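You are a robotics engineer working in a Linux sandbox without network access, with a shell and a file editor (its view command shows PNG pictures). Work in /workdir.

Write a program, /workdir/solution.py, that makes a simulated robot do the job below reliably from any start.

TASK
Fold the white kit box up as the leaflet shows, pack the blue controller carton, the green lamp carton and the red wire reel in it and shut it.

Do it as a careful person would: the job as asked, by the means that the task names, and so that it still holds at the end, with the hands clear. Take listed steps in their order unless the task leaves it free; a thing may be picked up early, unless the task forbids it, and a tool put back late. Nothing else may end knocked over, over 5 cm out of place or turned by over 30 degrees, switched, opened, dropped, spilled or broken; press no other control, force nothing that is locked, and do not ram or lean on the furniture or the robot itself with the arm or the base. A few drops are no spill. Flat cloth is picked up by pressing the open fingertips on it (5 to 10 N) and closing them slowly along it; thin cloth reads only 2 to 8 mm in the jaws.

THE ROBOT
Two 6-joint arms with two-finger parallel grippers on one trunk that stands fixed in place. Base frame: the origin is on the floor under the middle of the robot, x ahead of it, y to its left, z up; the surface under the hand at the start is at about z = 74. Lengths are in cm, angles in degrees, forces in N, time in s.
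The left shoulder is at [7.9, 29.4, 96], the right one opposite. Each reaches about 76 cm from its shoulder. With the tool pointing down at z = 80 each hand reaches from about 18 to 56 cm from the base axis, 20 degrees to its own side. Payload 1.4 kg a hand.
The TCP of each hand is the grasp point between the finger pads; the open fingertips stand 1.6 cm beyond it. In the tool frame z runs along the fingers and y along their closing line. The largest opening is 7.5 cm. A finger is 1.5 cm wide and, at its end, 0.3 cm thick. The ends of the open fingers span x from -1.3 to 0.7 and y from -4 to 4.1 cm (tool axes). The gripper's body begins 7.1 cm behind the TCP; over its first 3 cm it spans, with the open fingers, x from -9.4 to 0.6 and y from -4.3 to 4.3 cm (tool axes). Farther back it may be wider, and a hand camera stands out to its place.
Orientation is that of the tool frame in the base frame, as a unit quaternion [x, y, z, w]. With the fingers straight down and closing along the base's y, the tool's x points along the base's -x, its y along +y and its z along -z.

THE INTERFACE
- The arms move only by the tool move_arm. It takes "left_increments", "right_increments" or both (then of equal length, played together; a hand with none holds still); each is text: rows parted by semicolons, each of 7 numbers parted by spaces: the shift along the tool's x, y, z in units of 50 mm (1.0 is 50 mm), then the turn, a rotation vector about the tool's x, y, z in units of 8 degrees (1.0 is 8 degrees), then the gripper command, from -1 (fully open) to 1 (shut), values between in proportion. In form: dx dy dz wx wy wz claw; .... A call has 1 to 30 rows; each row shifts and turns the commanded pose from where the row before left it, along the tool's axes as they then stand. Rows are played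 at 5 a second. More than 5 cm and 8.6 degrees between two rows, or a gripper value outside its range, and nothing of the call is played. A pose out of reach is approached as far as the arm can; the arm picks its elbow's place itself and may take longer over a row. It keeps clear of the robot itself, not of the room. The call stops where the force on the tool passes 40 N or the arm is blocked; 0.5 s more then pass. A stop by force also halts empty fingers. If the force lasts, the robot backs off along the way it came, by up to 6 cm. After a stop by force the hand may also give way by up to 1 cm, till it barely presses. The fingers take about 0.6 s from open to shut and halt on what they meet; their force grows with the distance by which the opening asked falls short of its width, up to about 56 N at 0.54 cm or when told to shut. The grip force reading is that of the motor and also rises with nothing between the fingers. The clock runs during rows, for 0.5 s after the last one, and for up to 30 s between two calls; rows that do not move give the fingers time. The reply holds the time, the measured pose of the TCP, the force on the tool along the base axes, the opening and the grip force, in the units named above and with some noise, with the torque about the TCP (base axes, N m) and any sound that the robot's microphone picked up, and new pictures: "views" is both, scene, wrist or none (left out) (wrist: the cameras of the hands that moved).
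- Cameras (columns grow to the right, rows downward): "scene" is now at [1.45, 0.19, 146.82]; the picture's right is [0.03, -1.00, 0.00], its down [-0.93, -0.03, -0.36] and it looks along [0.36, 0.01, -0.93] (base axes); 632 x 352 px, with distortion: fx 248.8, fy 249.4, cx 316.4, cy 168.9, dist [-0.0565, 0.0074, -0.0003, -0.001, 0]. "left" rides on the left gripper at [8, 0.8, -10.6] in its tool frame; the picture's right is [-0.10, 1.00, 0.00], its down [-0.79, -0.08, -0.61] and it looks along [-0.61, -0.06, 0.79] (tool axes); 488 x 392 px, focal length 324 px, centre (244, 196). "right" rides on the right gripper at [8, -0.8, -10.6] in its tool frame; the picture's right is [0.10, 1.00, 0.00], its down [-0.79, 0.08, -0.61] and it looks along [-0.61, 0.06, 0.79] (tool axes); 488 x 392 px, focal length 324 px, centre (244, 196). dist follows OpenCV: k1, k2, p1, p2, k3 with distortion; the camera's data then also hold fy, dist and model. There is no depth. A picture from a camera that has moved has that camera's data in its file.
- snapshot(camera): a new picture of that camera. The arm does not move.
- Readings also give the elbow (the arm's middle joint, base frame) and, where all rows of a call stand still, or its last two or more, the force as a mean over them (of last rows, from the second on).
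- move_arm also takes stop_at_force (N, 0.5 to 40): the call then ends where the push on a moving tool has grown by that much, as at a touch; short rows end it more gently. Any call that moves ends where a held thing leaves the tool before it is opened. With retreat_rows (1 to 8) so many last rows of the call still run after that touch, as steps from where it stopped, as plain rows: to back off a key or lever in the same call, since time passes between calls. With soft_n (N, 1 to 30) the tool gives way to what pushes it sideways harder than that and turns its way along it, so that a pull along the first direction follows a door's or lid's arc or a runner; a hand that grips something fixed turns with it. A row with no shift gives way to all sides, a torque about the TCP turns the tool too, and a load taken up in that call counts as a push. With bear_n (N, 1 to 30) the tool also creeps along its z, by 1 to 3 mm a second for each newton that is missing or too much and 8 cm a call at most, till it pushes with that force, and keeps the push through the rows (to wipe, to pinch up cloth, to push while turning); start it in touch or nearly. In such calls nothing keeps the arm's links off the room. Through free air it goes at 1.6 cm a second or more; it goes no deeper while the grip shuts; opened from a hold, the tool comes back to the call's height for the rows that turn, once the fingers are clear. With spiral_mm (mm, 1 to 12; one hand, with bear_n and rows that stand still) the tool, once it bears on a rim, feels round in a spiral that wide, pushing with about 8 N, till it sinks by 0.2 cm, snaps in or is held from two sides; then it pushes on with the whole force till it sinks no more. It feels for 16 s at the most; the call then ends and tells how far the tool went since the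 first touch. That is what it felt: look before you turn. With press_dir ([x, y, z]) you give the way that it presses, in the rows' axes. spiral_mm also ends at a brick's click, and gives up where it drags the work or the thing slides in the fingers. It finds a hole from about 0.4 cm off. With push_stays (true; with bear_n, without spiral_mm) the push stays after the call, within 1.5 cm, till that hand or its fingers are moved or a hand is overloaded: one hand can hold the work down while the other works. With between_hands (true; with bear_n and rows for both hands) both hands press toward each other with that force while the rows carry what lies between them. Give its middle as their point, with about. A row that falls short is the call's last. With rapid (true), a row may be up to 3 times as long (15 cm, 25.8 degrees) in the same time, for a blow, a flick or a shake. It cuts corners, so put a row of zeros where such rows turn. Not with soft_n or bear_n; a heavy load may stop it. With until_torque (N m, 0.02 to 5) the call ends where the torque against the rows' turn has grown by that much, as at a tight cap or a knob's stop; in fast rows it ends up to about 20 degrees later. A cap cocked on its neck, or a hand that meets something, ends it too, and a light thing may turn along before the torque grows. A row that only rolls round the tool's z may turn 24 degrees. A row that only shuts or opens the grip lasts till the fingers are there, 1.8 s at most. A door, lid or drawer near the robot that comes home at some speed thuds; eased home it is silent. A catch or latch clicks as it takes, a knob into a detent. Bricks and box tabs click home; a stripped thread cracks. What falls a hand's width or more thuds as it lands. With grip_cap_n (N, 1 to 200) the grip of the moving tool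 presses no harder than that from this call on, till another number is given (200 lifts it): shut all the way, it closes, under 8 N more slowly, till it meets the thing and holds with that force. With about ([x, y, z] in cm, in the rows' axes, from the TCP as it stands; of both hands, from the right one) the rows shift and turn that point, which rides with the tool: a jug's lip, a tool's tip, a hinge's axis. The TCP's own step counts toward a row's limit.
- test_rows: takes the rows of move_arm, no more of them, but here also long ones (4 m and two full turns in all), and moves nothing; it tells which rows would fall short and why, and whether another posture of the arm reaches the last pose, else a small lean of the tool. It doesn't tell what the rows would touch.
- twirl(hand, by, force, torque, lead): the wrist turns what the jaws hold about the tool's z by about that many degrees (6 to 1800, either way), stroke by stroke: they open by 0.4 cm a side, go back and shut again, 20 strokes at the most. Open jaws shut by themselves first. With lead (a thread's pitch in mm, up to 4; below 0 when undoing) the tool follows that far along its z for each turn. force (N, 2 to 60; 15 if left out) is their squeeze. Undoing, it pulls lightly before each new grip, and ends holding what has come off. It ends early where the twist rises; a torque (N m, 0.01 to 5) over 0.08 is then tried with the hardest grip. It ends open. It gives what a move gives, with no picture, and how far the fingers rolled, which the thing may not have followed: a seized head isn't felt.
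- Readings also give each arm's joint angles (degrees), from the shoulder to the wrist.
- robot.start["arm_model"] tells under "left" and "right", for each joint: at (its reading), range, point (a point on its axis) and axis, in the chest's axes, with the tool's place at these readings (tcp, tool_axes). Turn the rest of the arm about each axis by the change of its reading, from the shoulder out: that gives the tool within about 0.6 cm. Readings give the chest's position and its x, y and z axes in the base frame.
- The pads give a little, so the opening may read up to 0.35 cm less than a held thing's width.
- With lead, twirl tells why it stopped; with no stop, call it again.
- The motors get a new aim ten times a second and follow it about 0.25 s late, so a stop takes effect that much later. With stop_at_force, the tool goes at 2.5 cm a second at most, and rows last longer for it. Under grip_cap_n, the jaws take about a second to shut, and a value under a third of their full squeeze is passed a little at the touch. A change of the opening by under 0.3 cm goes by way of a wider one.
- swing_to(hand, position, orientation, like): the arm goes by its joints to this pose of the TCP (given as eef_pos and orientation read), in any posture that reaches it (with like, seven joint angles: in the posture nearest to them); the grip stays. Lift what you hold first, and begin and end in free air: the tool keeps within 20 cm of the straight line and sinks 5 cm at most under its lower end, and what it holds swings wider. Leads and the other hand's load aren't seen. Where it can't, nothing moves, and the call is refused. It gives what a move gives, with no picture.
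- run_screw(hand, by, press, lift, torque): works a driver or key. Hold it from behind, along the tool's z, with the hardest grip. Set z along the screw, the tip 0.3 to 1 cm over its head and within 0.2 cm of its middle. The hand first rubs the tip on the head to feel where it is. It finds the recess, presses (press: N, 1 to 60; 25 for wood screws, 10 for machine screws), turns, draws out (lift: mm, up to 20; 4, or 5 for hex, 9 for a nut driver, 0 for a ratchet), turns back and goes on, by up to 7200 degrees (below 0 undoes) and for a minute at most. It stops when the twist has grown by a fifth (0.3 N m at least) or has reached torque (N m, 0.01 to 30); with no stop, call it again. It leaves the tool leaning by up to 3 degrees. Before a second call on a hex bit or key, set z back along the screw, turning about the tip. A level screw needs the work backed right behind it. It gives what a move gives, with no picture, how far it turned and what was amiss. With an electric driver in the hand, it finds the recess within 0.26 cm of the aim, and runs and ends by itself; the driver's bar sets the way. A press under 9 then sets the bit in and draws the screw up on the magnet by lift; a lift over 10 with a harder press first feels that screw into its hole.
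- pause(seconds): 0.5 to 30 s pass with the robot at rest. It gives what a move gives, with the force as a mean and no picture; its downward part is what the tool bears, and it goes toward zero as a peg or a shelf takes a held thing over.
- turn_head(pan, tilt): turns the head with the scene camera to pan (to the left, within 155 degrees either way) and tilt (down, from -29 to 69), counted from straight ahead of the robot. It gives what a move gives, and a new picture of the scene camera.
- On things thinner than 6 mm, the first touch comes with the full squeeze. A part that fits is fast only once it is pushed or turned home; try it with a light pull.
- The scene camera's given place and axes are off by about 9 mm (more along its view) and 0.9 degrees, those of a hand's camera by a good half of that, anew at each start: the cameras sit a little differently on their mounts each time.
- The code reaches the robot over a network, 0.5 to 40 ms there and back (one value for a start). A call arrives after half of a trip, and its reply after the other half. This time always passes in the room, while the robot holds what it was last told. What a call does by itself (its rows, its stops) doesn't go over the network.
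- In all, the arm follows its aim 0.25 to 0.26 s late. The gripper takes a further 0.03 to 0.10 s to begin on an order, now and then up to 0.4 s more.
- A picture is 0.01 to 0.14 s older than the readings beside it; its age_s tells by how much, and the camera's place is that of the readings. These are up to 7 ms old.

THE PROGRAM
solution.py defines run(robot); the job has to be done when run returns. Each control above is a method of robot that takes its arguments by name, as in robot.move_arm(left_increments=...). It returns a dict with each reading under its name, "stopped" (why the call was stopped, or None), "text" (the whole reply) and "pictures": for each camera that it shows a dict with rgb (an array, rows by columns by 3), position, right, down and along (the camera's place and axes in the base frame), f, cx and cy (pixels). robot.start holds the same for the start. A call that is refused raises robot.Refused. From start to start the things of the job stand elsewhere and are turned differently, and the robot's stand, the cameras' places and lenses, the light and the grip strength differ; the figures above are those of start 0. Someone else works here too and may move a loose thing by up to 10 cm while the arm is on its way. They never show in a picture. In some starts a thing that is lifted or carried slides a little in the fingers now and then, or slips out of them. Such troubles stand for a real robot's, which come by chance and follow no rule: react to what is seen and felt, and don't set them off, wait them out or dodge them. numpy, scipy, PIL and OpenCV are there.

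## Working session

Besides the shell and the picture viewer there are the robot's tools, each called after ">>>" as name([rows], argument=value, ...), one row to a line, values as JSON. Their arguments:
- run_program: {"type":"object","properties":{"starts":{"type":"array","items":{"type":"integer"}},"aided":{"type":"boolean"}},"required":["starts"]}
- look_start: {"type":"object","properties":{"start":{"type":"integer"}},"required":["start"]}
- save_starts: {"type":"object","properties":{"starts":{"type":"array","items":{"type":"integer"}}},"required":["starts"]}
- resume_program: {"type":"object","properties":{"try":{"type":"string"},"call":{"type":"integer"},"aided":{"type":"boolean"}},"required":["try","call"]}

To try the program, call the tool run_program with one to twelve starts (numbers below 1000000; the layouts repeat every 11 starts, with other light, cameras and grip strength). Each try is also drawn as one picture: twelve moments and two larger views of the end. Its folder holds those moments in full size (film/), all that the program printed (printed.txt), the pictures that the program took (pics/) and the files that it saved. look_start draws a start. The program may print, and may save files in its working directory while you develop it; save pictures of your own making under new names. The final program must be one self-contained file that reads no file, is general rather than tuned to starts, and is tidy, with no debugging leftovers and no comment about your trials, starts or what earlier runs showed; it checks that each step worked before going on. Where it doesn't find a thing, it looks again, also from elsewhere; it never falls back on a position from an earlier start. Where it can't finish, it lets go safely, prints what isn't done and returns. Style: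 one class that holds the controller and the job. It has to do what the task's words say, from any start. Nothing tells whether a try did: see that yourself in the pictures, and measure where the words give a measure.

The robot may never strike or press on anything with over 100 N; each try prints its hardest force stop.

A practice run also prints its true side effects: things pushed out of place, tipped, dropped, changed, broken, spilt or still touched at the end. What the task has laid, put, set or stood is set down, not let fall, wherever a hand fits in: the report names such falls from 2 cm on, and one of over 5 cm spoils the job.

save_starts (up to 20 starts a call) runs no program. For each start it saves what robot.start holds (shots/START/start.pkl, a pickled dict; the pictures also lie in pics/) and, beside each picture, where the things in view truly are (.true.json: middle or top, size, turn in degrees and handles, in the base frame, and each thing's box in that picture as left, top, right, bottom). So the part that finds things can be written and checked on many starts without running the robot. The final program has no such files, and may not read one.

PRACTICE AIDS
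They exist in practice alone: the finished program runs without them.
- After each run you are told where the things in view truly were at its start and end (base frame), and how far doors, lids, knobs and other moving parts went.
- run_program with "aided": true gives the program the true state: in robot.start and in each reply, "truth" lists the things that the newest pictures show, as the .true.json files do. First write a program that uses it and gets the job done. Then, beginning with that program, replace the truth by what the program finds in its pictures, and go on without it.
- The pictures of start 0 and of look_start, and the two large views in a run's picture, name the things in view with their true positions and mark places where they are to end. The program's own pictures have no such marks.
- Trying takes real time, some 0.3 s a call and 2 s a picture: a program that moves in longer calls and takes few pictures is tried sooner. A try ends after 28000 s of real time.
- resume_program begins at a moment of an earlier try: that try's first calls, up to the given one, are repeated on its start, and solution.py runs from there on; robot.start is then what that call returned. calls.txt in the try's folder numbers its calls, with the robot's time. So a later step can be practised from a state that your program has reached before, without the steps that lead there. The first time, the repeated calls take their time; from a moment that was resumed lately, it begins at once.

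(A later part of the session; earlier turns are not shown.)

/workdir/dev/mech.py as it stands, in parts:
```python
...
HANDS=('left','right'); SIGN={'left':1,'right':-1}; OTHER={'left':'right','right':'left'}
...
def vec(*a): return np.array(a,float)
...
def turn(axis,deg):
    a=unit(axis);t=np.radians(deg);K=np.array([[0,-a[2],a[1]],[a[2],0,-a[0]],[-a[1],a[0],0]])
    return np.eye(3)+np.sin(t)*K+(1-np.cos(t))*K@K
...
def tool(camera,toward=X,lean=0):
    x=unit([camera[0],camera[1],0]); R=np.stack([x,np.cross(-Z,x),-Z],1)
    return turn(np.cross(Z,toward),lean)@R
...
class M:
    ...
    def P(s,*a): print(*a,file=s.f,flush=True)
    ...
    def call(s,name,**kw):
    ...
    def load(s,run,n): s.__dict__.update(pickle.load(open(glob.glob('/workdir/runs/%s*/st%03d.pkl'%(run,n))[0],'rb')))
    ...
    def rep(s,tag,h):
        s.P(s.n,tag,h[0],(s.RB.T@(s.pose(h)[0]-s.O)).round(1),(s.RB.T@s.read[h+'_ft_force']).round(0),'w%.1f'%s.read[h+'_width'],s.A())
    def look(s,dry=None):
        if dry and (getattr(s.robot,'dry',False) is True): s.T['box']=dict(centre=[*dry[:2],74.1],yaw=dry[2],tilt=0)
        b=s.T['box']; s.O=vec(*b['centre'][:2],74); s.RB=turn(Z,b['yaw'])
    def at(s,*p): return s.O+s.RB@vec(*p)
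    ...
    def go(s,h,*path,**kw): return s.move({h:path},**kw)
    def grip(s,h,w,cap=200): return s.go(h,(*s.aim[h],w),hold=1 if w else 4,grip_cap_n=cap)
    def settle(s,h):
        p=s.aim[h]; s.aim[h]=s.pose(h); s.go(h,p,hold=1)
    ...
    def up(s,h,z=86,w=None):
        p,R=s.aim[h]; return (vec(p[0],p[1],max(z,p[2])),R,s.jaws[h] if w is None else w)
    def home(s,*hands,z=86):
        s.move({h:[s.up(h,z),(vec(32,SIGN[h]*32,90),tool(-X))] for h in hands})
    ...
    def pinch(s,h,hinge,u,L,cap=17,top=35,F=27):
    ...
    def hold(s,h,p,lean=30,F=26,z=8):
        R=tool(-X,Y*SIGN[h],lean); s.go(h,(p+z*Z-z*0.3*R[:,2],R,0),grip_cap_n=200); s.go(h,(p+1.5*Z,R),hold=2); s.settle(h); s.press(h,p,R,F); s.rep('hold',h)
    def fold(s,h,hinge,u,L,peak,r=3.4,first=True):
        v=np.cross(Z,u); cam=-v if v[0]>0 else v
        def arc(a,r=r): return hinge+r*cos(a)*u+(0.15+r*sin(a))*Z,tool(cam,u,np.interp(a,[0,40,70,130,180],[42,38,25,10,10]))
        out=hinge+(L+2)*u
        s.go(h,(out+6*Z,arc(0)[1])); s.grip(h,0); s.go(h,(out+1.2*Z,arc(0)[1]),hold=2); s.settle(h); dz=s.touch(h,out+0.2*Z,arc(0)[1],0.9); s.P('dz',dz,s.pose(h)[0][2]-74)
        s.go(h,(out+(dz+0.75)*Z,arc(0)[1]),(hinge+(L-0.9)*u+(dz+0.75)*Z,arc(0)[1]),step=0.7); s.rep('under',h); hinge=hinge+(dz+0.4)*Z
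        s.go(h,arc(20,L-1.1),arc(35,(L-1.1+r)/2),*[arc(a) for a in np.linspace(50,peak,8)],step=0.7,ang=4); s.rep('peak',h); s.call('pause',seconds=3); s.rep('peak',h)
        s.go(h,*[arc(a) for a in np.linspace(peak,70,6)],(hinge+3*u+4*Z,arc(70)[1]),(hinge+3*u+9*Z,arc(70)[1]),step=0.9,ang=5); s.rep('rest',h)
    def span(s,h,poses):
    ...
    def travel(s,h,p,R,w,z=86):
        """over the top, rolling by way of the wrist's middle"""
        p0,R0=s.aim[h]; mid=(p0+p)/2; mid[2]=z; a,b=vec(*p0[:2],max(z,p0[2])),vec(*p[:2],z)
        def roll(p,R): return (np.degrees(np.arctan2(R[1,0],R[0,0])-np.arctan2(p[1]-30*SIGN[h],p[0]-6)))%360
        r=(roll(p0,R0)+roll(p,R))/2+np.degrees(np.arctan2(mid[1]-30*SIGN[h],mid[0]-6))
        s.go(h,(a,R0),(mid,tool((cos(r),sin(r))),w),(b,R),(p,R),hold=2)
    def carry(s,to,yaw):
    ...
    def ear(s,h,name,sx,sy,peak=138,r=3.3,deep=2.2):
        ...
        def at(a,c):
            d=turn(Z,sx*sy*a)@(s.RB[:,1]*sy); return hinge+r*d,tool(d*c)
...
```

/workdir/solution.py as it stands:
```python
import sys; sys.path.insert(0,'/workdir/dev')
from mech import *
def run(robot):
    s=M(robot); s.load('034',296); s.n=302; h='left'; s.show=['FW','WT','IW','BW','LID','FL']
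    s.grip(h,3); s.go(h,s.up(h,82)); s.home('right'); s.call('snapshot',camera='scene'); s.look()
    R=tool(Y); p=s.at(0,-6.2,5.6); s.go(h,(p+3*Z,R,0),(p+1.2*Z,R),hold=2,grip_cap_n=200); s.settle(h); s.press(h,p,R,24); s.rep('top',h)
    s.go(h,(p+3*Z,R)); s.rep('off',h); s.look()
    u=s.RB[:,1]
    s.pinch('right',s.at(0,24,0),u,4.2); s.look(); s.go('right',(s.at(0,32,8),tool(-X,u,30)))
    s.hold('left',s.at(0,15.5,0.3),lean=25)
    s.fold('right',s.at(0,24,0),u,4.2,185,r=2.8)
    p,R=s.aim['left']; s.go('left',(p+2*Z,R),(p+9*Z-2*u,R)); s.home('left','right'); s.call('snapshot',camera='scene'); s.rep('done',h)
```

```bash
cd /workdir; cat dev/mech.py; cat dev/dry.py; cat dev/sheet.py
```

```text
"""experiment controller: mechanics with truth"""
import numpy as np, pickle, glob
from scipy.spatial.transform import Rotation
np.set_printoptions(precision=2,suppress=True,linewidth=200)
HANDS=('left','right'); SIGN={'left':1,'right':-1}; OTHER={'left':'right','right':'left'}
X,Y,Z=np.eye(3); JOINTS=[0,1,3,4,5,6]; STIFF=np.array([300,210,210,15,15.5,10.5]); TIP=1.6
SHORT={'left side':'LS','right side':'RS','left front ear':'LF','left back ear':'LB','right front ear':'RF','right back ear':'RB','front wall':'FW','wall top':'WT','inner wall':'IW','back wall':'BW','lid':'LID','left lid wing':'LW','right lid wing':'RW','lid flap':'FL'}
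def vec(*a): return np.array(a,float)
def unit(v): return np.asarray(v,float)/np.linalg.norm(v)
def turn(axis,deg):
    a=unit(axis);t=np.radians(deg);K=np.array([[0,-a[2],a[1]],[a[2],0,-a[0]],[-a[1],a[0],0]])
    return np.eye(3)+np.sin(t)*K+(1-np.cos(t))*K@K
def rotvec(R): return np.degrees(Rotation.from_matrix(R).as_rotvec())
def from_rotvec(w): return Rotation.from_rotvec(np.radians(w)).as_matrix()
def sin(a): return np.sin(np.radians(a))
def cos(a): return np.cos(np.radians(a))
def tool(camera,toward=X,lean=0):
    x=unit([camera[0],camera[1],0]); R=np.stack([x,np.cross(-Z,x),-Z],1)
    return turn(np.cross(Z,toward),lean)@R
class Trouble(Exception): pass
class M:
    def __init__(s,robot):
        s.robot=robot; s.f=open('log.txt','a'); s.n=0; s.T={}; s.read={}; s.model={}
        s.note(robot.start)
        for h in HANDS:
            m=robot.start['arm_model'][h]; ax=np.array(m['axis'])[JOINTS]; c=vec(0,0,96)
            s.model[h]=dict(at=np.array(m['at'])[JOINTS],range=np.array(m['range'])[JOINTS],point=np.array(m['point'])[JOINTS]+c,axis=ax/np.linalg.norm(ax,axis=1)[:,None],tcp=m['tcp']+c,axes=Rotation.from_matrix(np.array(m['tool_axes']).T).as_matrix())
        s.aim={h:s.pose(h) for h in HANDS}; s.jaws={h:7.5 for h in HANDS}; s.q={h:np.array(s.read[h+'_joint angles'])[JOINTS] for h in HANDS}
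        s.O=np.zeros(3); s.RB=np.eye(3)
    def P(s,*a): print(*a,file=s.f,flush=True)
    def note(s,r):
        s.read.update({k:v for k,v in r.items() if k not in('pictures','truth','arm_model')})
        if r.get('truth'):
            s.cur={}
            for t in r['truth']:
                k=t['name'].replace('white kit box ','').replace('white kit box','box'); k=SHORT.get(k,k.split()[0]); s.T[k]=t; s.cur[k]=t
        if r.get('pictures'): pickle.dump(r,open('r%03d.pkl'%s.n,'wb'))
    def call(s,name,**kw):
        if (getattr(s.robot,'dry',False) is True):
            s.n+=1
            for h in HANDS:
                p,R=s.aim[h]; s.read[h+'_eef_pos']=p-TIP*R[:,2]; s.read[h+'_orientation']=Rotation.from_matrix(R).as_quat()
                s.read[h+'_ft_force']=vec(0,0,26*(p[2]<74.45)); s.read[h+'_width']=s.jaws[h] or 5
            return {'stopped':None}
        r=getattr(s.robot,name)(**kw); s.n+=1; s.note(r)
        for l in r['text'].split('\n'):
            if name!='snapshot' and not any(l.startswith(k) for k in ('clock','left_','right_','chest','head pan','left joints','right joints','stops so far')): s.P('   !',s.n,l[:170])
        return r
    def save(s): pickle.dump({k:v for k,v in s.__dict__.items() if k not in('robot','f')},open('st%03d.pkl'%s.n,'wb'))
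    def load(s,run,n): s.__dict__.update(pickle.load(open(glob.glob('/workdir/runs/%s*/st%03d.pkl'%(run,n))[0],'rb')))
    def A(s):
        b=s.T['box']
        return 'box %.1f %.1f %.1f y%d t%d '%(*b['centre'],b['yaw'],b['tilt'])+' '.join('%s=%.0f'%(k,s.cur[k]['now']) for k in SHORT.values() if k in s.cur and abs(s.cur[k]['now'])>1.5 and (not getattr(s,'show',None) or k in s.show))
    def rep(s,tag,h):
        s.P(s.n,tag,h[0],(s.RB.T@(s.pose(h)[0]-s.O)).round(1),(s.RB.T@s.read[h+'_ft_force']).round(0),'w%.1f'%s.read[h+'_width'],s.A())
    def look(s,dry=None):
        if dry and (getattr(s.robot,'dry',False) is True): s.T['box']=dict(centre=[*dry[:2],74.1],yaw=dry[2],tilt=0)
        b=s.T['box']; s.O=vec(*b['centre'][:2],74); s.RB=turn(Z,b['yaw'])
    def at(s,*p): return s.O+s.RB@vec(*p)
    def pose(s,h):
        R=Rotation.from_quat(s.read[h+'_orientation']).as_matrix(); return np.array(s.read[h+'_eef_pos'])+TIP*R[:,2],R
    def forward(s,h,q):
        m=s.model[h]; R=np.eye(3); t=np.zeros(3); P=[]; A=[]
        for pt,ax,a in zip(m['point'],m['axis'],q-m['at']):
            P.append(R@pt+t); A.append(R@ax); Ri=turn(ax,a); t=t+R@(pt-Ri@pt); R=R@Ri
        Rt=R@m['axes']; tip=R@m['tcp']+t+TIP*Rt[:,2]
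        return tip,Rt,np.vstack([np.cross(A,tip-np.array(P)).T,np.array(A).T])
    def inverse(s,h,p,R,q):
        W=vec(1,1,1,20,20,20); lo,hi=s.model[h]['range'].T
        for _ in range(60):
            pc,Rc,J=s.forward(h,q); e=np.r_[p-pc,np.radians(rotvec(R@Rc.T))]*W
            if np.linalg.norm(e)<0.01: return q
            J=J*W[:,None]; d=np.degrees(np.linalg.solve(J.T@J+0.5*np.eye(6),J.T@e))
            q=np.clip(q+d*min(1,20/abs(d).max()),lo+1,hi-1)
        return q if np.linalg.norm(e)<0.1 else None
    def rows(s,h,path,step,ang):
        rows=[]; p,R=s.aim[h]; q=s.q[h]; w=s.jaws[h]
        for p1,R1,*rest in path:
            if rest: w=rest[0]
            wv=rotvec(R.T@R1); n=int(max(1,np.ceil(np.linalg.norm(p1-p)/step),np.ceil(np.linalg.norm(wv)/ang)))
            a=p-TIP*R[:,2]; Ra=R
            for k in range(1,n+1):
                Rb=R@from_rotvec(wv*k/n); pb=p+(p1-p)*k/n; b=pb-TIP*Rb[:,2]
                q1=s.inverse(h,pb,Rb,q)
                if q1 is None: raise Trouble('%s cannot reach %s z=%s from %s'%(h,pb,Rb[:,2],q))
                q=q1; rows.append([*(Ra.T@(b-a)/5),*(wv/n/8),1-w/3.75]); a,Ra=b,Rb
            p,R=p1,R1
        return rows,(p,R),q,w
    def move(s,paths,step=3.5,ang=8,hold=0,**kw):
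        plans={h:s.rows(h,p,step,ang) for h,p in paths.items()}; n=max(len(p[0]) for p in plans.values())+hold
        for h,(rows,aim,q,w) in plans.items():
            rows+=[[0]*6+[1-w/3.75]]*(n-len(rows)); s.aim[h],s.q[h],s.jaws[h]=aim,q,w
        for i in range(0,n,30):
            r=s.call('move_arm',**{h+'_increments':';'.join(' '.join('%.5f'%v for v in row) for row in p[0][i:i+30]) for h,p in plans.items()},**kw)
            if r['stopped']:
                for h in HANDS: s.aim[h]=s.pose(h)
                break
        s.save(); return not r['stopped']
    def go(s,h,*path,**kw): return s.move({h:path},**kw)
    def grip(s,h,w,cap=200): return s.go(h,(*s.aim[h],w),hold=1 if w else 4,grip_cap_n=cap)
    def settle(s,h):
        p=s.aim[h]; s.aim[h]=s.pose(h); s.go(h,p,hold=1)
    def loaded(s,h,p,R,F,at=None):
        q=s.inverse(h,p,R,s.q[h])
        if q is None: raise Trouble('%s cannot press at %s z=%s'%(h,p,R[:,2]))
        J=s.forward(h,q)[2]; arm=np.zeros(3) if at is None else at-p
        tau=J.T@np.r_[F/100,np.cross(arm/100,F)]
        return s.forward(h,q+np.degrees(tau/STIFF))[:2]
    def touch(s,h,p,R,dz=0.6):
        s.go(h,(p+dz*Z,R),step=1.5); f0=s.read[h+'_ft_force'][2]
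        while s.read[h+'_ft_force'][2]-f0<4.5 and dz>-1.5:
            dz-=0.25; s.go(h,(p+dz*Z,R))
        return dz
    def press(s,h,p,R,F,at=None):
        dz=s.touch(h,p,R)
        ff=0; dz+=0.1
        for _ in range(4):
            miss=F-s.read[h+'_ft_force'][2]
            if abs(miss)<2.5 or (getattr(s.robot,'dry',False) is True): break
            ff+=0.65*miss; s.go(h,s.loaded(h,p+dz*Z,R,-ff*Z,at),step=0.4)
        return dz,ff
    def up(s,h,z=86,w=None):
        p,R=s.aim[h]; return (vec(p[0],p[1],max(z,p[2])),R,s.jaws[h] if w is None else w)
    def home(s,*hands,z=86):
        s.move({h:[s.up(h,z),(vec(32,SIGN[h]*32,90),tool(-X))] for h in hands})
    # ---- job
    def carry_item(s,h,name,to,yaw=None):
        t=s.T[name]; c=vec(*t['centre'][:2],74); cam=turn(Z,t['yaw'])@X if name!='red' else -X
        out=unit(vec(c[0]-6,c[1]-30*SIGN[h],0)); d=np.hypot(c[0]-6,c[1]-30*SIGN[h])
        if cam@out>0: cam=-cam
        R=tool(cam,-out,max(0,(d-46.5)*2.2))
        s.go(h,(c+6*Z,R,7.5),(c+0.5*Z,R)); s.go(h,(c+0.5*Z,R,0),hold=5,grip_cap_n=12)
        s.go(h,(c+1.3*Z,R),(vec(*to,75.3),R),(vec(*to,74.5),R),step=2.5); s.go(h,(vec(*to,74.5),R,7.5),hold=2); s.go(h,s.up(h,82))
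    def drag(s,h,to):
        s.look(); R=tool(-X,Y*SIGN[h],15); p=s.at(0,0,0.3)
        s.go(h,(p+5*Z,R,0)); dz,ff=s.press(h,p,R,10); d=vec(*to,74)-s.O
        for k in np.linspace(0,1,int(np.linalg.norm(d)/4)+2)[1:]:
            s.go(h,s.loaded(h,p+dz*Z+k*d,R,-ff*Z+6*unit(d)),step=1)
        s.go(h,(s.pose(h)[0]+4*Z,R)); s.rep('drag',h)
    def pinch(s,h,hinge,u,L,cap=17,top=35,F=27):
        v=np.cross(Z,u); cam=-v if v[0]>0 else v; T=lambda a:tool(cam,u,a)
        w=L+1.5; inner=hinge-0.7*u+0.3*Z
        def mid(a,w,inner): R=T(a); return inner+w/2*R[:,1]*np.sign(R[:,1]@u),R
        s.go(h,(mid(4,w,inner)[0]+8*Z,T(0),w),(mid(4,w,inner)[0]+1.5*Z,T(4)),hold=2); s.settle(h)
        dz,ff=s.press(h,*mid(4,w,inner),F,inner); s.rep('press',h)
        inner=inner+dz*Z
        s.go(h,(*s.loaded(h,*mid(4,L+0.6,inner),-ff*Z,inner),0),hold=6,grip_cap_n=cap); s.rep('pinch',h)
        ok=True
        for a in np.linspace(4,-top,10)[1:]:
            w=s.read[h+'_width']; inner=hinge-max(0,w+0.15-L)*u+(0.3+dz)*Z
            ok=s.go(h,s.loaded(h,*mid(a,w,inner),-ff*Z,inner),ang=1.5) and s.read[h+'_width']>L-1.5
            if not ok: break
        s.call('pause',seconds=2); s.rep('rolled',h)
        inner=hinge-0.4*u+(1.2+dz)*Z
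        s.go(h,(*mid(a,L+1.5,inner),L+1.5),hold=2,step=0.7); s.go(h,(hinge+L/2*u+6*Z,T(0))); s.rep('free',h)
        return ok
    def hold(s,h,p,lean=30,F=26,z=8):
        R=tool(-X,Y*SIGN[h],lean); s.go(h,(p+z*Z-z*0.3*R[:,2],R,0),grip_cap_n=200); s.go(h,(p+1.5*Z,R),hold=2); s.settle(h); s.press(h,p,R,F); s.rep('hold',h)
    def fold(s,h,hinge,u,L,peak,r=3.4,first=True):
        v=np.cross(Z,u); cam=-v if v[0]>0 else v
        def arc(a,r=r): return hinge+r*cos(a)*u+(0.15+r*sin(a))*Z,tool(cam,u,np.interp(a,[0,40,70,130,180],[42,38,25,10,10]))
        out=hinge+(L+2)*u
        s.go(h,(out+6*Z,arc(0)[1])); s.grip(h,0); s.go(h,(out+1.2*Z,arc(0)[1]),hold=2); s.settle(h); dz=s.touch(h,out+0.2*Z,arc(0)[1],0.9); s.P('dz',dz,s.pose(h)[0][2]-74)
        s.go(h,(out+(dz+0.75)*Z,arc(0)[1]),(hinge+(L-0.9)*u+(dz+0.75)*Z,arc(0)[1]),step=0.7); s.rep('under',h); hinge=hinge+(dz+0.4)*Z
        s.go(h,arc(20,L-1.1),arc(35,(L-1.1+r)/2),*[arc(a) for a in np.linspace(50,peak,8)],step=0.7,ang=4); s.rep('peak',h); s.call('pause',seconds=3); s.rep('peak',h)
        s.go(h,*[arc(a) for a in np.linspace(peak,70,6)],(hinge+3*u+4*Z,arc(70)[1]),(hinge+3*u+9*Z,arc(70)[1]),step=0.9,ang=5); s.rep('rest',h)
    def span(s,h,poses):
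        q=s.model[h]['at']*0+[0,40,80,45,90,0]; n=0
        for p,R in poses:
            if n==0:
                az=np.degrees(np.arctan2(p[1]-30*SIGN[h],p[0]-6)); q[0]=-az*SIGN[h]; q[5]=SIGN[h]*((np.degrees(np.arctan2(R[1,0],R[0,0]))-az)%360-180)
                if abs(q[5])>125: return 0
            q=s.inverse(h,p,R,q)
            if q is None or abs(q[5])>112: break
            n+=1
        return n
    def travel(s,h,p,R,w,z=86):
        """over the top, rolling by way of the wrist's middle"""
        p0,R0=s.aim[h]; mid=(p0+p)/2; mid[2]=z; a,b=vec(*p0[:2],max(z,p0[2])),vec(*p[:2],z)
        def roll(p,R): return (np.degrees(np.arctan2(R[1,0],R[0,0])-np.arctan2(p[1]-30*SIGN[h],p[0]-6)))%360
        r=(roll(p0,R0)+roll(p,R))/2+np.degrees(np.arctan2(mid[1]-30*SIGN[h],mid[0]-6))
        s.go(h,(a,R0),(mid,tool((cos(r),sin(r))),w),(b,R),(p,R),hold=2)
    def carry(s,to,yaw):
        O,y0=s.O,np.degrees(np.arctan2(s.RB[1,0],s.RB[0,0])); dy=(yaw-y0+180)%360-180; best=None
        for h in HANDS:
            for sx in (-1,1):
                for y in (0,-3,3,-4.5,4.5):
                    for c in (-1,1):
                        path=[(O+(vec(*to,74)-O)*k+turn(Z,y0+dy*k)@vec(sx*8.65,y,2.7),tool(turn(Z,y0+dy*k)@Y*c)) for k in np.linspace(0,1,11)]
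                        n=s.span(h,[(path[0][0]+8*Z,path[0][1])]+path+[(path[-1][0]+8*Z,path[-1][1])])
                        if best is None or n>best[0]: best=n,h,path,sx,y,c
        n,h,path=best[:3]; s.P('carry',n,h,best[3:]); path=path[:n-1]
        s.travel(h,path[0][0]+4*Z,path[0][1],4,z=84); s.settle(h); s.go(h,path[0]); s.grip(h,0,20)
        s.go(h,*path,step=1.5,ang=5,hold=2); s.grip(h,3); s.go(h,s.up(h,83)); s.rep('carried',h); return h
    def ear(s,h,name,sx,sy,peak=138,r=3.3,deep=2.2):
        hinge=s.at(sx*8.65,sy*6.3,5.1-deep); a0=s.T[name]['now']
        def at(a,c):
            d=turn(Z,sx*sy*a)@(s.RB[:,1]*sy); return hinge+r*d,tool(d*c)
        for _ in range(3):
            angles=np.linspace(a0,peak,18)
            n,c=max((s.span(h,[at(a,c) for a in angles]),c) for c in (1,-1)); top=angles[n-1]
            p,R=at(a0,c); s.travel(h,p+3.5*Z,R,3.5,z=82); s.settle(h); s.go(h,(p,R)); s.grip(h,0,15); s.rep('ear %d'%c,h)
            s.go(h,*[at(a,c) for a in angles[:n]],ang=8); s.call('pause',seconds=1.5); s.rep('peak %d'%top,h)
            a0=0.667*(top-18)
            s.go(h,*[at(a,c) for a in np.linspace(top,a0,5)],ang=8); s.grip(h,2.2); s.go(h,s.up(h,82)); s.rep('rest',h)
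            if top==peak: break
    def front(s,h):
        u=-s.RB[:,1]; hinge=s.at(0,-6.65,0); v=np.cross(Z,u); cam=-v if v[0]>0 else v; L=10.65
        def dirn(a): return cos(a)*u+sin(a)*Z
        def arc(a,r): return hinge+0.15*Z+r*dirn(a),tool(cam,u,np.interp(a,[0,40,70,100],[42,38,25,15]))
        out=hinge+(L+2)*u
        s.go(h,(out+6*Z,arc(0,0)[1])); s.grip(h,0); s.go(h,(out+1.2*Z,arc(0,0)[1]),hold=2); s.settle(h); dz=s.touch(h,out+0.2*Z,arc(0,0)[1],0.9); s.P('dz',dz,s.pose(h)[0][2]-74)
        s.go(h,(out+(dz+0.75)*Z,arc(0,0)[1]),(hinge+(L-1.1)*u+(dz+0.75)*Z,arc(0,0)[1]),step=0.7); s.rep('under',h)
        for A in ([10,20],[30,40],[50,60],[70,80],[90,100]):
            s.go(h,*[arc(a,np.interp(a,[0,30,100],[9.5,9,8.8])) for a in A],step=0.7,ang=4); s.rep('up %d'%A[-1],h)
    def roll(s,h):
        u=-s.RB[:,1]; hinge=s.at(0,-6.65,0); v=np.cross(Z,u); cam=-v if v[0]>0 else v
        def dirn(a): return cos(a)*u+sin(a)*Z
        def pose(t,w=None):
            r=np.interp(t,[30,90,180],[3.1,3.6,3.9]); inner=hinge+5.25*Z+0.7*dirn(90+t/2)+r*dirn(90+t)+0.15*dirn(t)
            lean=np.interp(t,[90,150],[15,0]); R=tool(cam,u,lean)
            if w is None: w=((hinge-inner)@u+0.15)/cos(lean)
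            return inner+w/2*R[:,1]*np.sign(R[:,1]@u),R,w
        s.go(h,pose(35,0),step=0.7)
        s.go(h,*[pose(35,w) for w in np.arange(0.5,6.1,0.5)],hold=1); s.rep('open',h)
        s.go(h,*[pose(t,6) for t in (50,65,80,90)],step=0.6); s.rep('90',h)
        s.go(h,pose(100,5.5),pose(110,5),step=0.6); s.rep('110',h)
        for T in ([120,130],[140,150],[158,166],[173,180]):
            s.go(h,*[pose(t) for t in T],step=0.6,grip_cap_n=30); s.rep('%d'%T[-1],h)
        s.call('snapshot',camera='left'); s.call('snapshot',camera='right')
        s.grip(h,0,30); s.rep('shut',h); s.grip(h,2.5); s.rep('open',h); s.go(h,s.up(h,83),views='both'); s.rep('up',h)
    def form(s,h,inside=False):
        u=-s.RB[:,1]; H=s.at(0.5,-6.65,0.15); v=np.cross(Z,u); cam=-v if v[0]>0 else v
        def dirn(a): return cos(a)*u+sin(a)*Z
        def pose(a,lean,back=0):
            I=H+4.3*dirn(a)+0.15*dirn(a+90); w=(H+5.1*dirn(a)-I)@dirn(-lean)+0.15
            return I+w/2*dirn(-lean)+back*dirn(90-lean),tool(cam,u,lean)
        a0=s.T['FW']['now']; l0=90-a0-7
        if not inside: s.go(h,(*pose(a0,l0,8.5),3),hold=2); s.settle(h); s.go(h,pose(a0,l0),step=1.2,hold=1); s.rep('in',h)
        s.grip(h,0,30); s.rep('gripped',h)
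        for a,l,F in ((30,l0,5),(22,l0,9),(15,40,10),(13,28,10),(12,15,10),(11,2,10),(10,-10,10)):
            s.go(h,s.loaded(h,*pose(a,l),-F*Z),ang=3,step=0.5); s.rep('form %d %d'%(a,l),h)
        s.call('pause',seconds=2); s.rep('form',h); s.call('snapshot',camera=h)
        s.go(h,pose(20,-5),pose(35,0),ang=4,step=0.7); s.grip(h,3); s.go(h,pose(42,-5,3),pose(42,-10,8),step=1.2); s.rep('formed',h)
    def roll2(s,h):
        u=-s.RB[:,1]; H=s.at(0,-6.65,0.15); v=np.cross(Z,u); cam=-v if v[0]>0 else v
        def dirn(a): return cos(a)*u+sin(a)*Z
        def pose(a,t,w=None):
            r=np.interp(t,[30,90,180],[3.1,3.3,3.9]); inner=H+5.1*dirn(a)+0.7*dirn(a+np.interp(t,[60,120,180],[45,85,90]))+r*dirn(a+t)+0.15*dirn(a+t-90)
            lean=np.interp(t,[60,90,150],[20,15,0]); R=tool(cam,u,lean)
            if w is None: w=((H-inner)@u+0.15)/cos(lean)
            return inner+w/2*R[:,1]*np.sign(R[:,1]@u),R,w
        p,R,w=pose(22,60,5.5); s.go(h,(p+6*Z,R,w),(p,R),hold=1); s.settle(h)
        for a,t in ((45,60),(60,70),(75,78),(90,85)): s.go(h,pose(a,t,5.5),step=0.7); s.rep('raise %d'%a,h)
        s.go(h,pose(90,98,5),pose(90,110,4.6),step=0.6); s.rep('110',h)
        for T in ([120,130],[140,150],[158,166],[173,180]):
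            s.go(h,*[pose(90,t) for t in T],step=0.6,grip_cap_n=30); s.rep('%d'%T[-1],h)
        s.grip(h,0,30); s.rep('shut',h); s.call('snapshot',camera='left'); s.grip(h,2.5); s.rep('open',h)

import sys,os,pickle,runpy
os.makedirs('/workdir/tmp/dry',exist_ok=True); os.chdir('/workdir/tmp/dry'); open('log.txt','w')
class R: dry=True
r=R(); r.start=pickle.load(open('/workdir/runs/019_start0/r000.pkl','rb'))
try: runpy.run_path('/workdir/solution.py')['run'](r); print('dry ok')
except Exception as e:
    import traceback; print(''.join(l for l in traceback.format_exc().splitlines(True) if 'line' in l and 'runpy' not in l)[-500:],e)
import sys,glob,cv2,numpy as np,os
# usage: sheet.py pattern cols scale [flip] ; latest run unless RUN env
run=os.environ.get('RUN') or sorted(glob.glob('/workdir/runs/*'))[-1]
if not run.startswith('/'): run=glob.glob('/workdir/runs/'+run+'*')[0]
fs=[]
for pat in sys.argv[1].split(','): fs+=sorted(glob.glob(run+'/'+pat))
cols=int(sys.argv[2]); sc=float(sys.argv[3]); opt=sys.argv[4:] 
ims=[]
for f in fs:
    im=cv2.imread(f)
    if 'flip' in opt and 'scene' not in f: im=im[::-1,::-1].copy()
    for o in opt:
        if o.startswith('crop=') and ('scene' in f or 'film' in f): a=list(map(int,o[5:].split(','))); im=im[a[1]:a[3],a[0]:a[2]]
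        if o.startswith('g='): im=(255*(im/255.)**float(o[2:])).astype(np.uint8)
    s=sc
    if ims and 'scene' in f: s=ims[0].shape[0]/im.shape[0]
    im=cv2.resize(im,None,fx=s,fy=s,interpolation=cv2.INTER_CUBIC)
    cv2.putText(im,os.path.basename(f)[:-4],(3,14),0,0.5,(0,255,255),1); ims.append(im)
H=max(i.shape[0] for i in ims);W=max(i.shape[1] for i in ims)
out=np.zeros((H*((len(ims)+cols-1)//cols),W*cols,3),np.uint8)
for k,im in enumerate(ims): out[k//cols*H:k//cols*H+im.shape[0],k%cols*W:k%cols*W+im.shape[1]]=im
cv2.imwrite('/workdir/tmp/a.png',out)
```

```bash
cd /workdir; ls runs/035_start0 runs/035_start0/pics runs/035_start0/film | head -80; tail -30 runs/035_start0/log.txt; ls start0 start0/pics shots/0
```

```text
runs/035_start0:
calls.txt
film
film.png
log.txt
pics
printed.txt
r306.pkl
r365.pkl
solution.py
st303.pkl
st304.pkl
st305.pkl
st307.pkl
st308.pkl
st309.pkl
st310.pkl
st311.pkl
st312.pkl
st313.pkl
st314.pkl
st315.pkl
st316.pkl
st317.pkl
st318.pkl
st319.pkl
st320.pkl
st321.pkl
st322.pkl
st323.pkl
st324.pkl
st325.pkl
st326.pkl
st327.pkl
st328.pkl
st329.pkl
st330.pkl
st331.pkl
st332.pkl
st333.pkl
st334.pkl
st335.pkl
st337.pkl
st338.pkl
st339.pkl
st340.pkl
st341.pkl
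st342.pkl
st343.pkl
st344.pkl
st345.pkl
st346.pkl
st347.pkl
st348.pkl
st349.pkl
st350.pkl
st351.pkl
st352.pkl
st353.pkl
st354.pkl
st355.pkl
st356.pkl
st357.pkl
st358.pkl
st359.pkl
st360.pkl
st362.pkl
st363.pkl
st364.pkl

runs/035_start0/film:
00_468s.png
01_494s.png
02_494s.png
03_506s.png
04_506s.png
05_533s.png
06_533s.png
07_562s.png
08_562s.png
316 top l [ 0.3 -6.6  4.9] [ 1.  2. 24.] w0.0 box 38.3 2.6 74.3 y-177 t1 FW=90 WT=91 IW=88
317 off l [-0.2 -6.1  8.1] [-0.  1. -2.] w0.0 box 38.3 2.6 74.2 y-177 t0 FW=89 WT=91 IW=88
325 press r [ 0.  26.3 -0.2] [-1. -3. 26.] w5.7 box 38.3 2.6 74.2 y-177 t0 FW=89 WT=91 IW=88
326 pinch r [ 0.1 26.3 -0.2] [-2.  1. 24.] w4.4 box 38.3 2.3 74.2 y-177 t0 FW=89 WT=91 IW=88
336 rolled r [ 0.  25.6  1.1] [-1. -0. 19.] w3.9 box 38.3 2.3 74.2 y-177 t0 FW=89 WT=91 IW=88 FL=39
338 free r [-0.1 26.4  5.7] [-2. -1. -1.] w5.7 box 38.3 2.5 74.2 y-177 t0 FW=89 WT=91 IW=88 FL=17
347 hold l [ 0.2 15.3  0.2] [-2. -7. 26.] w0.0 box 38.3 2.4 74.1 y-177 t0 WT=91 IW=88 FL=17
dz -0.6 -0.1975226740915872
359 under r [ 0.1 27.7 -0.1] [-2.  8.  2.] w0.0 box 38.3 2.4 74.2 y-177 t0 WT=91 IW=88 FL=17
360 peak r [ 0.1 21.9  0.3] [ 1.  6. 18.] w0.0 box 38.3 2.4 74.2 y-177 t0 WT=91 IW=88 FL=172
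361 peak r [ 0.1 21.9  0.3] [ 1.  5. 18.] w0.0 box 38.3 2.4 74.2 y-177 t0 WT=91 IW=88 FL=172
362 rest r [-0.1 27.1  8.2] [ 0. -0. -1.] w0.0 box 38.3 2.4 74.2 y-177 t0 WT=91 IW=88 FL=100
365 done l [  4.8 -29.4  15.5] [-2. -0.  1.] w0.0 box 38.2 2.7 74.2 y-178 t0 FW=89 WT=91 IW=88 FL=100
shots/0:
pics
start.pkl

start0:
pics

start0/pics:
000_left.json
000_left.png
000_right.json
000_right.png
000_scene.json
000_scene.png
```

View /workdir/start0/pics/000_scene.png

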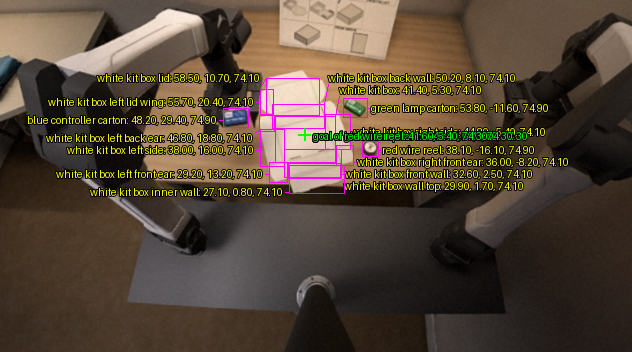

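```bash
cd /workdir; ls runs/035_start0/pics runs/035_start0/film; RUN=035 python3 dev/sheet.py 'film/11*.png' 1 1.5; python3 -c "
import cv2,glob
for f in sorted(glob.glob('/workdir/runs/035_start0/film/*'))[-3:]: print(f,cv2.imread(f).shape)"
```

```text
runs/035_start0/film:
00_468s.png
01_494s.png
02_494s.png
03_506s.png
04_506s.png
05_533s.png
06_533s.png
07_562s.png
08_562s.png
09_586s.png
10_586s.png
11_586s.png

runs/035_start0/pics:
363_scene.json
363_scene.png
424_scene.json
424_scene.png
/workdir/runs/035_start0/film/09_586s.png (400, 640, 3)
/workdir/runs/035_start0/film/10_586s.png (400, 640, 3)
/workdir/runs/035_start0/film/11_586s.png (400, 640, 3)
```

View /workdir/runs/035_start0/film.png

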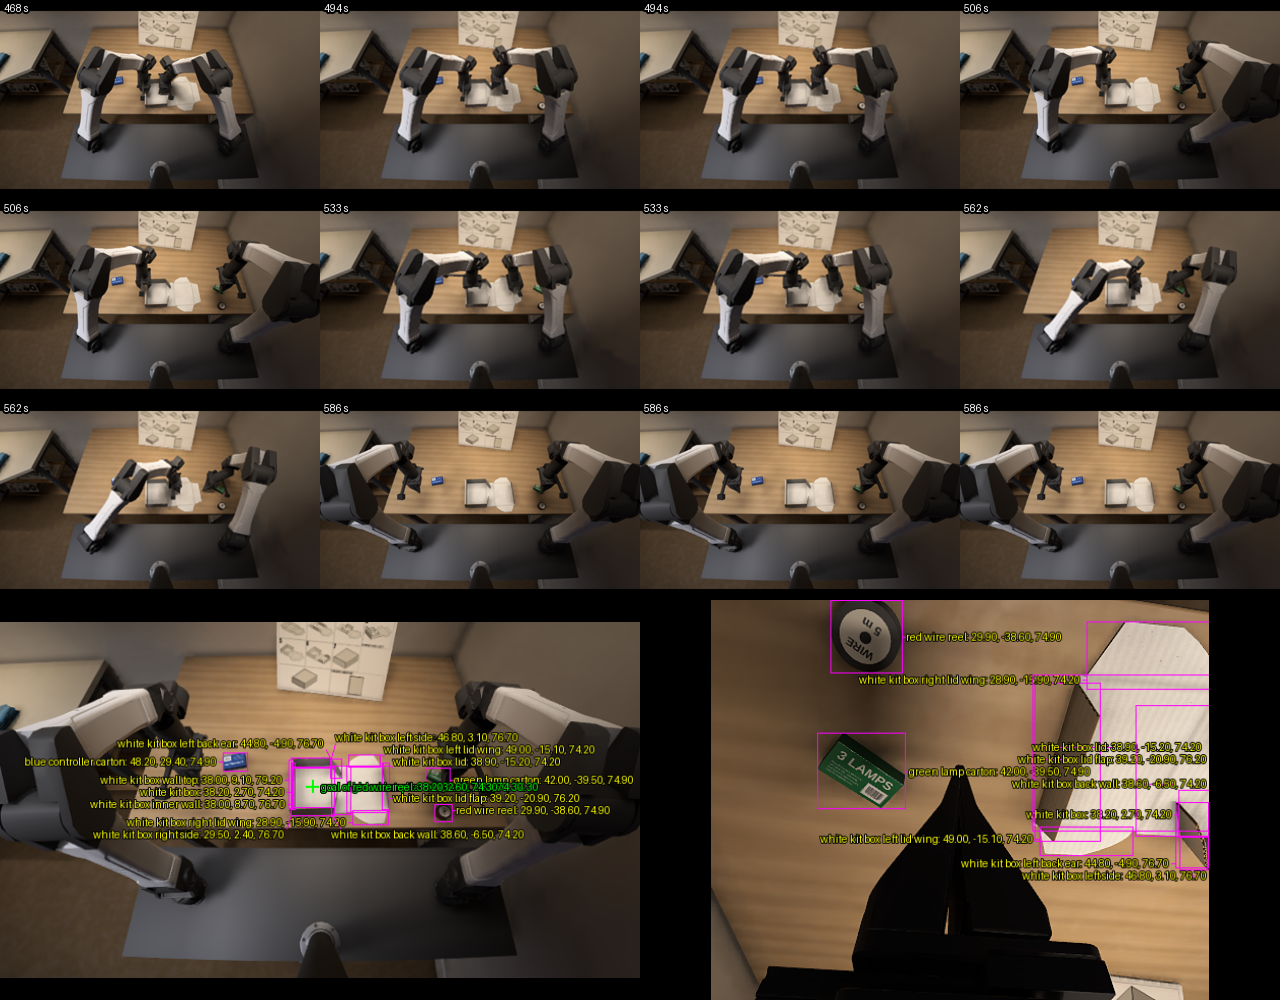

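```bash
cd /workdir; cat runs/025_start0/solution.py; python3 - <<'E'
import re
p='/workdir/dev/mech.py'; t=open(p).read()
a=t.index('    def carry(s,to,yaw):'); b=t.index('    def ear(s')
t=t[:a]+'''    def carry(s,to,yaw):
        O,y0=s.O,np.degrees(np.arctan2(s.RB[1,0],s.RB[0,0])); dy=(yaw-y0+180)%360-180; best=None
        for lean in (0,15,-15,25,-25):
          for h in HANDS:
            for sx in (-1,1):
                for y in (0,-3,3):
                    for c in (-1,1):
                        path=[(O+(vec(*to,74)-O)*k+turn(Z,y0+dy*k)@vec(sx*8.65,y,2.7),tool(turn(Z,y0+dy*k)@Y*c,turn(Z,y0+dy*k)@Y,lean)) for k in np.linspace(0,1,11)]
                        n=s.span(h,[(path[0][0]+7.5*Z,path[0][1])]+path+[(path[-1][0]+7.5*Z,path[-1][1])])
                        if best is None or n>best[0]: best=n,h,path,sx,y,c,lean
          if best[0]==13: break
        n,h,path=best[:3]; s.P('carry',n,h,best[3:]); path=path[:n-1]
        s.travel(h,path[0][0]+4*Z,path[0][1],4,z=84); s.settle(h); s.go(h,path[0]); s.grip(h,0,20)
        s.go(h,*path,step=1.5,ang=5,hold=2); s.grip(h,3); s.go(h,s.up(h,83)); s.rep('carried',h); return h
'''+t[b:]
open(p,'w').write(t)
E
cat > solution.py <<'E'
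import sys; sys.path.insert(0,'/workdir/dev')
from mech import *
def run(robot):
    s=M(robot); s.load('035',364); s.n=365; s.show=['LB','RB','BW','LID','FL','LW','RW']
    s.look((38.2,2.7,-178)); h=s.carry((48,0),90); s.home(h); s.call('snapshot',camera='scene'); s.look((48,0,90))
    for h,sx in (('left',1),('right',-1)):
        u=s.RB[:,0]*sx; o=OTHER[h]
        s.pinch(h,s.at(8.2*sx,18.5,0),u,3.95); s.look(); s.go(h,(s.at(17*sx,18.5,8),tool(-X,u,30)))
        s.hold(o,s.at(-1*sx,18,0.3),lean=25)
        s.fold(h,s.at(8.2*sx,18.5,0),u,3.95,165,r=2.8)
        p,R=s.aim[o]; s.go(o,(p+2*Z,R),(p+9*Z-2*u,R)); s.home('left','right'); s.call('snapshot',camera='scene'); s.rep('done',h); s.look()
E
timeout 200 python3 dev/dry.py; cat tmp/dry/log.txt | grep carry
```

```text
import sys; sys.path.insert(0,'/workdir/dev')
from mech import *
def run(robot):
    s=M(robot); s.load('024',142); s.show=['LS','RS','LF','RF','LB','RB','FW','WT','IW']
    s.ear('left','RF',1,-1)
    s.travel('left',vec(32,32,90),tool(-X),0); s.home('right'); s.call('snapshot',camera='scene'); s.look()
    s.hold('left',s.at(0,-10,0.3),F=18)
    s.ear('right','LB',-1,1); s.ear('right','RB',1,1)
    s.travel('right',vec(32,-32,90),tool(-X),0); s.home('left'); s.call('snapshot',camera='scene'); s.save(); s.look(); s.P('EARS DONE',s.n)
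    s.pinch('left',s.at(0,-12.45,0),-s.RB[:,1],4.9); s.call('snapshot',camera='left'); s.save()
dry ok
carry 13 right (-1, 0, 1, 15)
```

>>> resume_program(try="035_start0", call=365, aided=true)

```text
start 0: the program ran to its end; ended at 736 s after 102 calls; force stops 0; side effects: none; picture: runs/036_start0/film.png
truly, at the start (base frame, cm): white kit box middle [41.4, 5.3, 74.1], turned -72.0 degrees; blue controller carton middle [48.2, 29.4, 74.9], turned 101.0 degrees; white kit box inside top [41.6, 5.4, 74.3], turned -72.0 degrees; green lamp carton middle [53.8, -11.6, 74.9], turned 55.0 degrees; red wire reel middle [38.1, -16.1, 74.9], turned -119.0 degrees; white kit box left side middle [38.0, 16.0, 74.1], turned to -0.0 degrees (shut 90.0, open 0.0); white kit box left front ear middle [29.2, 13.2, 74.1], turned to -0.0 degrees (shut 90.0, open 0.0); white kit box left back ear middle [46.8, 18.8, 74.1], turned to 0.0 degrees (shut 90.0, open 0.0); white kit box front wall middle [32.6, 2.5, 74.1], turned to -0.0 degrees (shut 90.0, open 0.0); white kit box wall top middle [29.9, 1.7, 74.1], turned to -0.0 degrees (shut 90.0, open 0.0); white kit box back wall middle [50.2, 8.1, 74.1], turned to -0.0 degrees (shut 90.0, open 0.0); white kit box inner wall middle [27.1, 0.8, 74.1], turned to -0.0 degrees (shut 90.0, open 0.0); white kit box left lid wing middle [55.7, 20.4, 74.1], turned to 0.0 degrees (shut 90.0, open 0.0); white kit box lid middle [58.5, 10.7, 74.1], turned to -0.0 degrees (shut 90.0, open 0.0); white kit box right side middle [44.8, -5.4, 74.1], turned to -0.0 degrees (shut 90.0, open 0.0); white kit box right front ear middle [36.0, -8.2, 74.1], turned to -0.0 degrees (shut 90.0, open 0.0)
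truly, at the end (base frame, cm): white kit box middle [48.1, 0.2, 74.2], turned 94.0 degrees; blue controller carton middle [48.2, 29.4, 74.9], turned 101.0 degrees; white kit box inside top [47.9, 0.2, 74.3], turned 94.0 degrees; green lamp carton middle [42.0, -39.5, 74.9], turned 55.0 degrees; red wire reel middle [29.9, -38.6, 74.9], turned -119.0 degrees; white kit box left lid wing middle [30.6, -11.1, 74.3], turned to 4.7 degrees (shut 90.0, open 0.0); white kit box right lid wing middle [29.4, 7.1, 76.0], turned to 91.4 degrees (shut 90.0, open 0.0); white kit box left back ear middle [40.7, -6.5, 76.7], turned to 57.4 degrees (shut 90.0, open 0.0); white kit box right back ear middle [40.6, 5.7, 76.7], turned to 74.6 degrees (shut 90.0, open 0.0); white kit box right side middle [47.5, 8.9, 76.7], turned to 89.3 degrees (shut 90.0, open 0.0); white kit box left side middle [48.7, -8.4, 76.7], turned to 90.1 degrees (shut 90.0, open 0.0); white kit box lid flap middle [24.4, -1.4, 76.2], turned to 99.6 degrees (shut 90.0, open 0.0); white kit box lid middle [30.2, -1.0, 74.2], turned to 0.0 degrees (shut 90.0, open 0.0); white kit box back wall middle [38.9, -0.4, 74.2], turned to -0.0 degrees (shut 90.0, open 0.0); white kit box wall top middle [54.4, 0.7, 79.2], turned to 91.0 degrees (shut 90.0, open 0.0); white kit box inner wall middle [54.1, 0.6, 76.7], turned to 88.2 degrees (shut 90.0, open 0.0)
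truly, parts that move: white kit box left side turns from 90 (shut) to 0 (open) degrees: -0 at the start, -0 to 90.4 on the way, 90.1 at the end; white kit box left front ear turns from 90 (shut) to 0 (open) degrees: -0 at the start, -0 to -0 on the way, -0 at the end; white kit box left back ear turns from 90 (shut) to 0 (open) degrees: 0 at the start, 0 to 57.4 on the way, 57.4 at the end; white kit box front wall turns from 90 (shut) to 0 (open) degrees: -0 at the start, -0 to 89.5 on the way, 89.4 at the end; white kit box wall top turns from 90 (shut) to 0 (open) degrees: -0 at the start, -0 to 91.2 on the way, 91 at the end; white kit box back wall turns from 90 (shut) to 0 (open) degrees: -0 at the start, -0.8 to 0.3 on the way, -0 at the end; white kit box inner wall turns from 90 (shut) to 0 (open) degrees: -0 at the start, -0 to 99.8 on the way, 88.2 at the end; white kit box left lid wing turns from 90 (shut) to 0 (open) degrees: 0 at the start, 0 to 15.8 on the way, 4.7 at the end
```

```bash
cd /workdir; cat runs/036_start0/log.txt; RUN=036 python3 dev/sheet.py 'film/0[2-9]*.png,film/1*.png' 4 1.2 crop=200,80,460,260
```

```text
carry 13 right (-1, 0, 1, 15)
372 carried r [-10.   11.1   8.5] [-1. -0. -1.] w3.0 box 48.4 0.5 74.2 y93 t0 LB=57 RB=75 FL=100
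383 press l [10.3 18.8  0. ] [ 2. -2. 28.] w5.5 box 48.4 0.5 74.2 y93 t0 LB=57 RB=75 FL=100
384 pinch l [10.1 18.8  0. ] [ 5. -2. 28.] w4.8 box 48.4 0.6 74.2 y93 t0 LB=57 RB=75 FL=100
394 rolled l [ 9.8 18.7  1.6] [-5. -2. 20.] w4.0 box 48.3 0.5 74.2 y93 t0 LB=57 RB=75 RW=40 FL=100
396 free l [10.6 18.7  5.8] [-2. -2. -1.] w5.4 box 48.4 0.5 74.2 y94 t0 LB=57 RB=75 RW=17 FL=100
406 hold r [-1.  18.3  0.2] [-6. -3. 25.] w0.0 box 48.4 0.5 74.2 y94 t0 LB=57 RB=75 RW=17 FL=100
dz -0.09999999999999998 0.4060264869558807
416 under l [11.9 18.9  0.5] [16. -1. 11.] w0.0 box 48.4 0.5 74.2 y93 t0 LB=57 RB=75 RW=17 FL=100
417 peak l [ 6.1 19.   1.3] [4. 2. 4.] w0.0 box 48.4 0.5 74.2 y94 t0 LB=57 RB=75 RW=159 FL=100
418 peak l [ 6.1 19.   1.3] [3. 2. 4.] w0.0 box 48.4 0.5 74.2 y94 t0 LB=57 RB=75 RW=160 FL=100
419 rest l [11.2 18.1  9.1] [-1. -0. -2.] w0.0 box 48.4 0.6 74.2 y94 t0 LB=57 RB=75 RW=92 FL=100
422 done l [32.8 14.  15.6] [ 1. -0.  0.] w0.0 box 48.4 0.5 74.2 y94 t0 LB=57 RB=75 RW=92 FL=100
431 press r [-10.4  18.7  -0.1] [ 2. -3. 26.] w5.5 box 48.4 0.5 74.2 y94 t0 LB=57 RB=75 RW=92 FL=100
432 pinch r [-10.2  18.6  -0.1] [-1. -3. 23.] w3.9 box 48.3 0.3 74.2 y94 t0 LB=57 RB=75 RW=92 FL=100
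   ! 437 stopped in row 3 (right hand): the held thing left the tool; the commanded pose is now the measured one
438 rolled r [-9.7 18.6  0.6] [-1. -0.  0.] w0.0 box 48.2 0.0 74.2 y95 t0 LB=57 RB=75 LW=2 RW=91 FL=100
440 free r [-10.6  18.5   5.9] [ 2. -2. -1.] w5.5 box 48.1 0.2 74.2 y94 t0 LB=57 RB=75 LW=2 RW=91 FL=100
449 hold l [ 1.2 18.2  0.3] [ 5. -2. 27.] w0.0 box 48.1 0.2 74.2 y94 t0 LB=57 RB=75 LW=2 RW=91 FL=100
dz -0.6 -0.0653300618647421
461 under r [-12.1  19.   -0. ] [-20.   0.  16.] w0.0 box 48.1 0.2 74.2 y94 t0 LB=57 RB=75 LW=2 RW=91 FL=100
462 peak r [-5.3 18.9  0.8] [-1.  1.  2.] w0.0 box 48.1 0.2 74.2 y94 t0 LB=57 RB=75 LW=5 RW=91 FL=100
463 peak r [-5.3 18.9  0.8] [-0.  2.  2.] w0.0 box 48.1 0.2 74.2 y94 t0 LB=57 RB=75 LW=5 RW=91 FL=100
464 rest r [-11.3  18.5   8.5] [-0.  1. -2.] w0.0 box 48.1 0.2 74.2 y94 t0 LB=57 RB=75 LW=5 RW=91 FL=100
467 done r [-30.8  18.1  15.6] [ 1.  2. -1.] w0.0 box 48.1 0.2 74.2 y94 t0 LB=57 RB=75 LW=5 RW=91 FL=100
```

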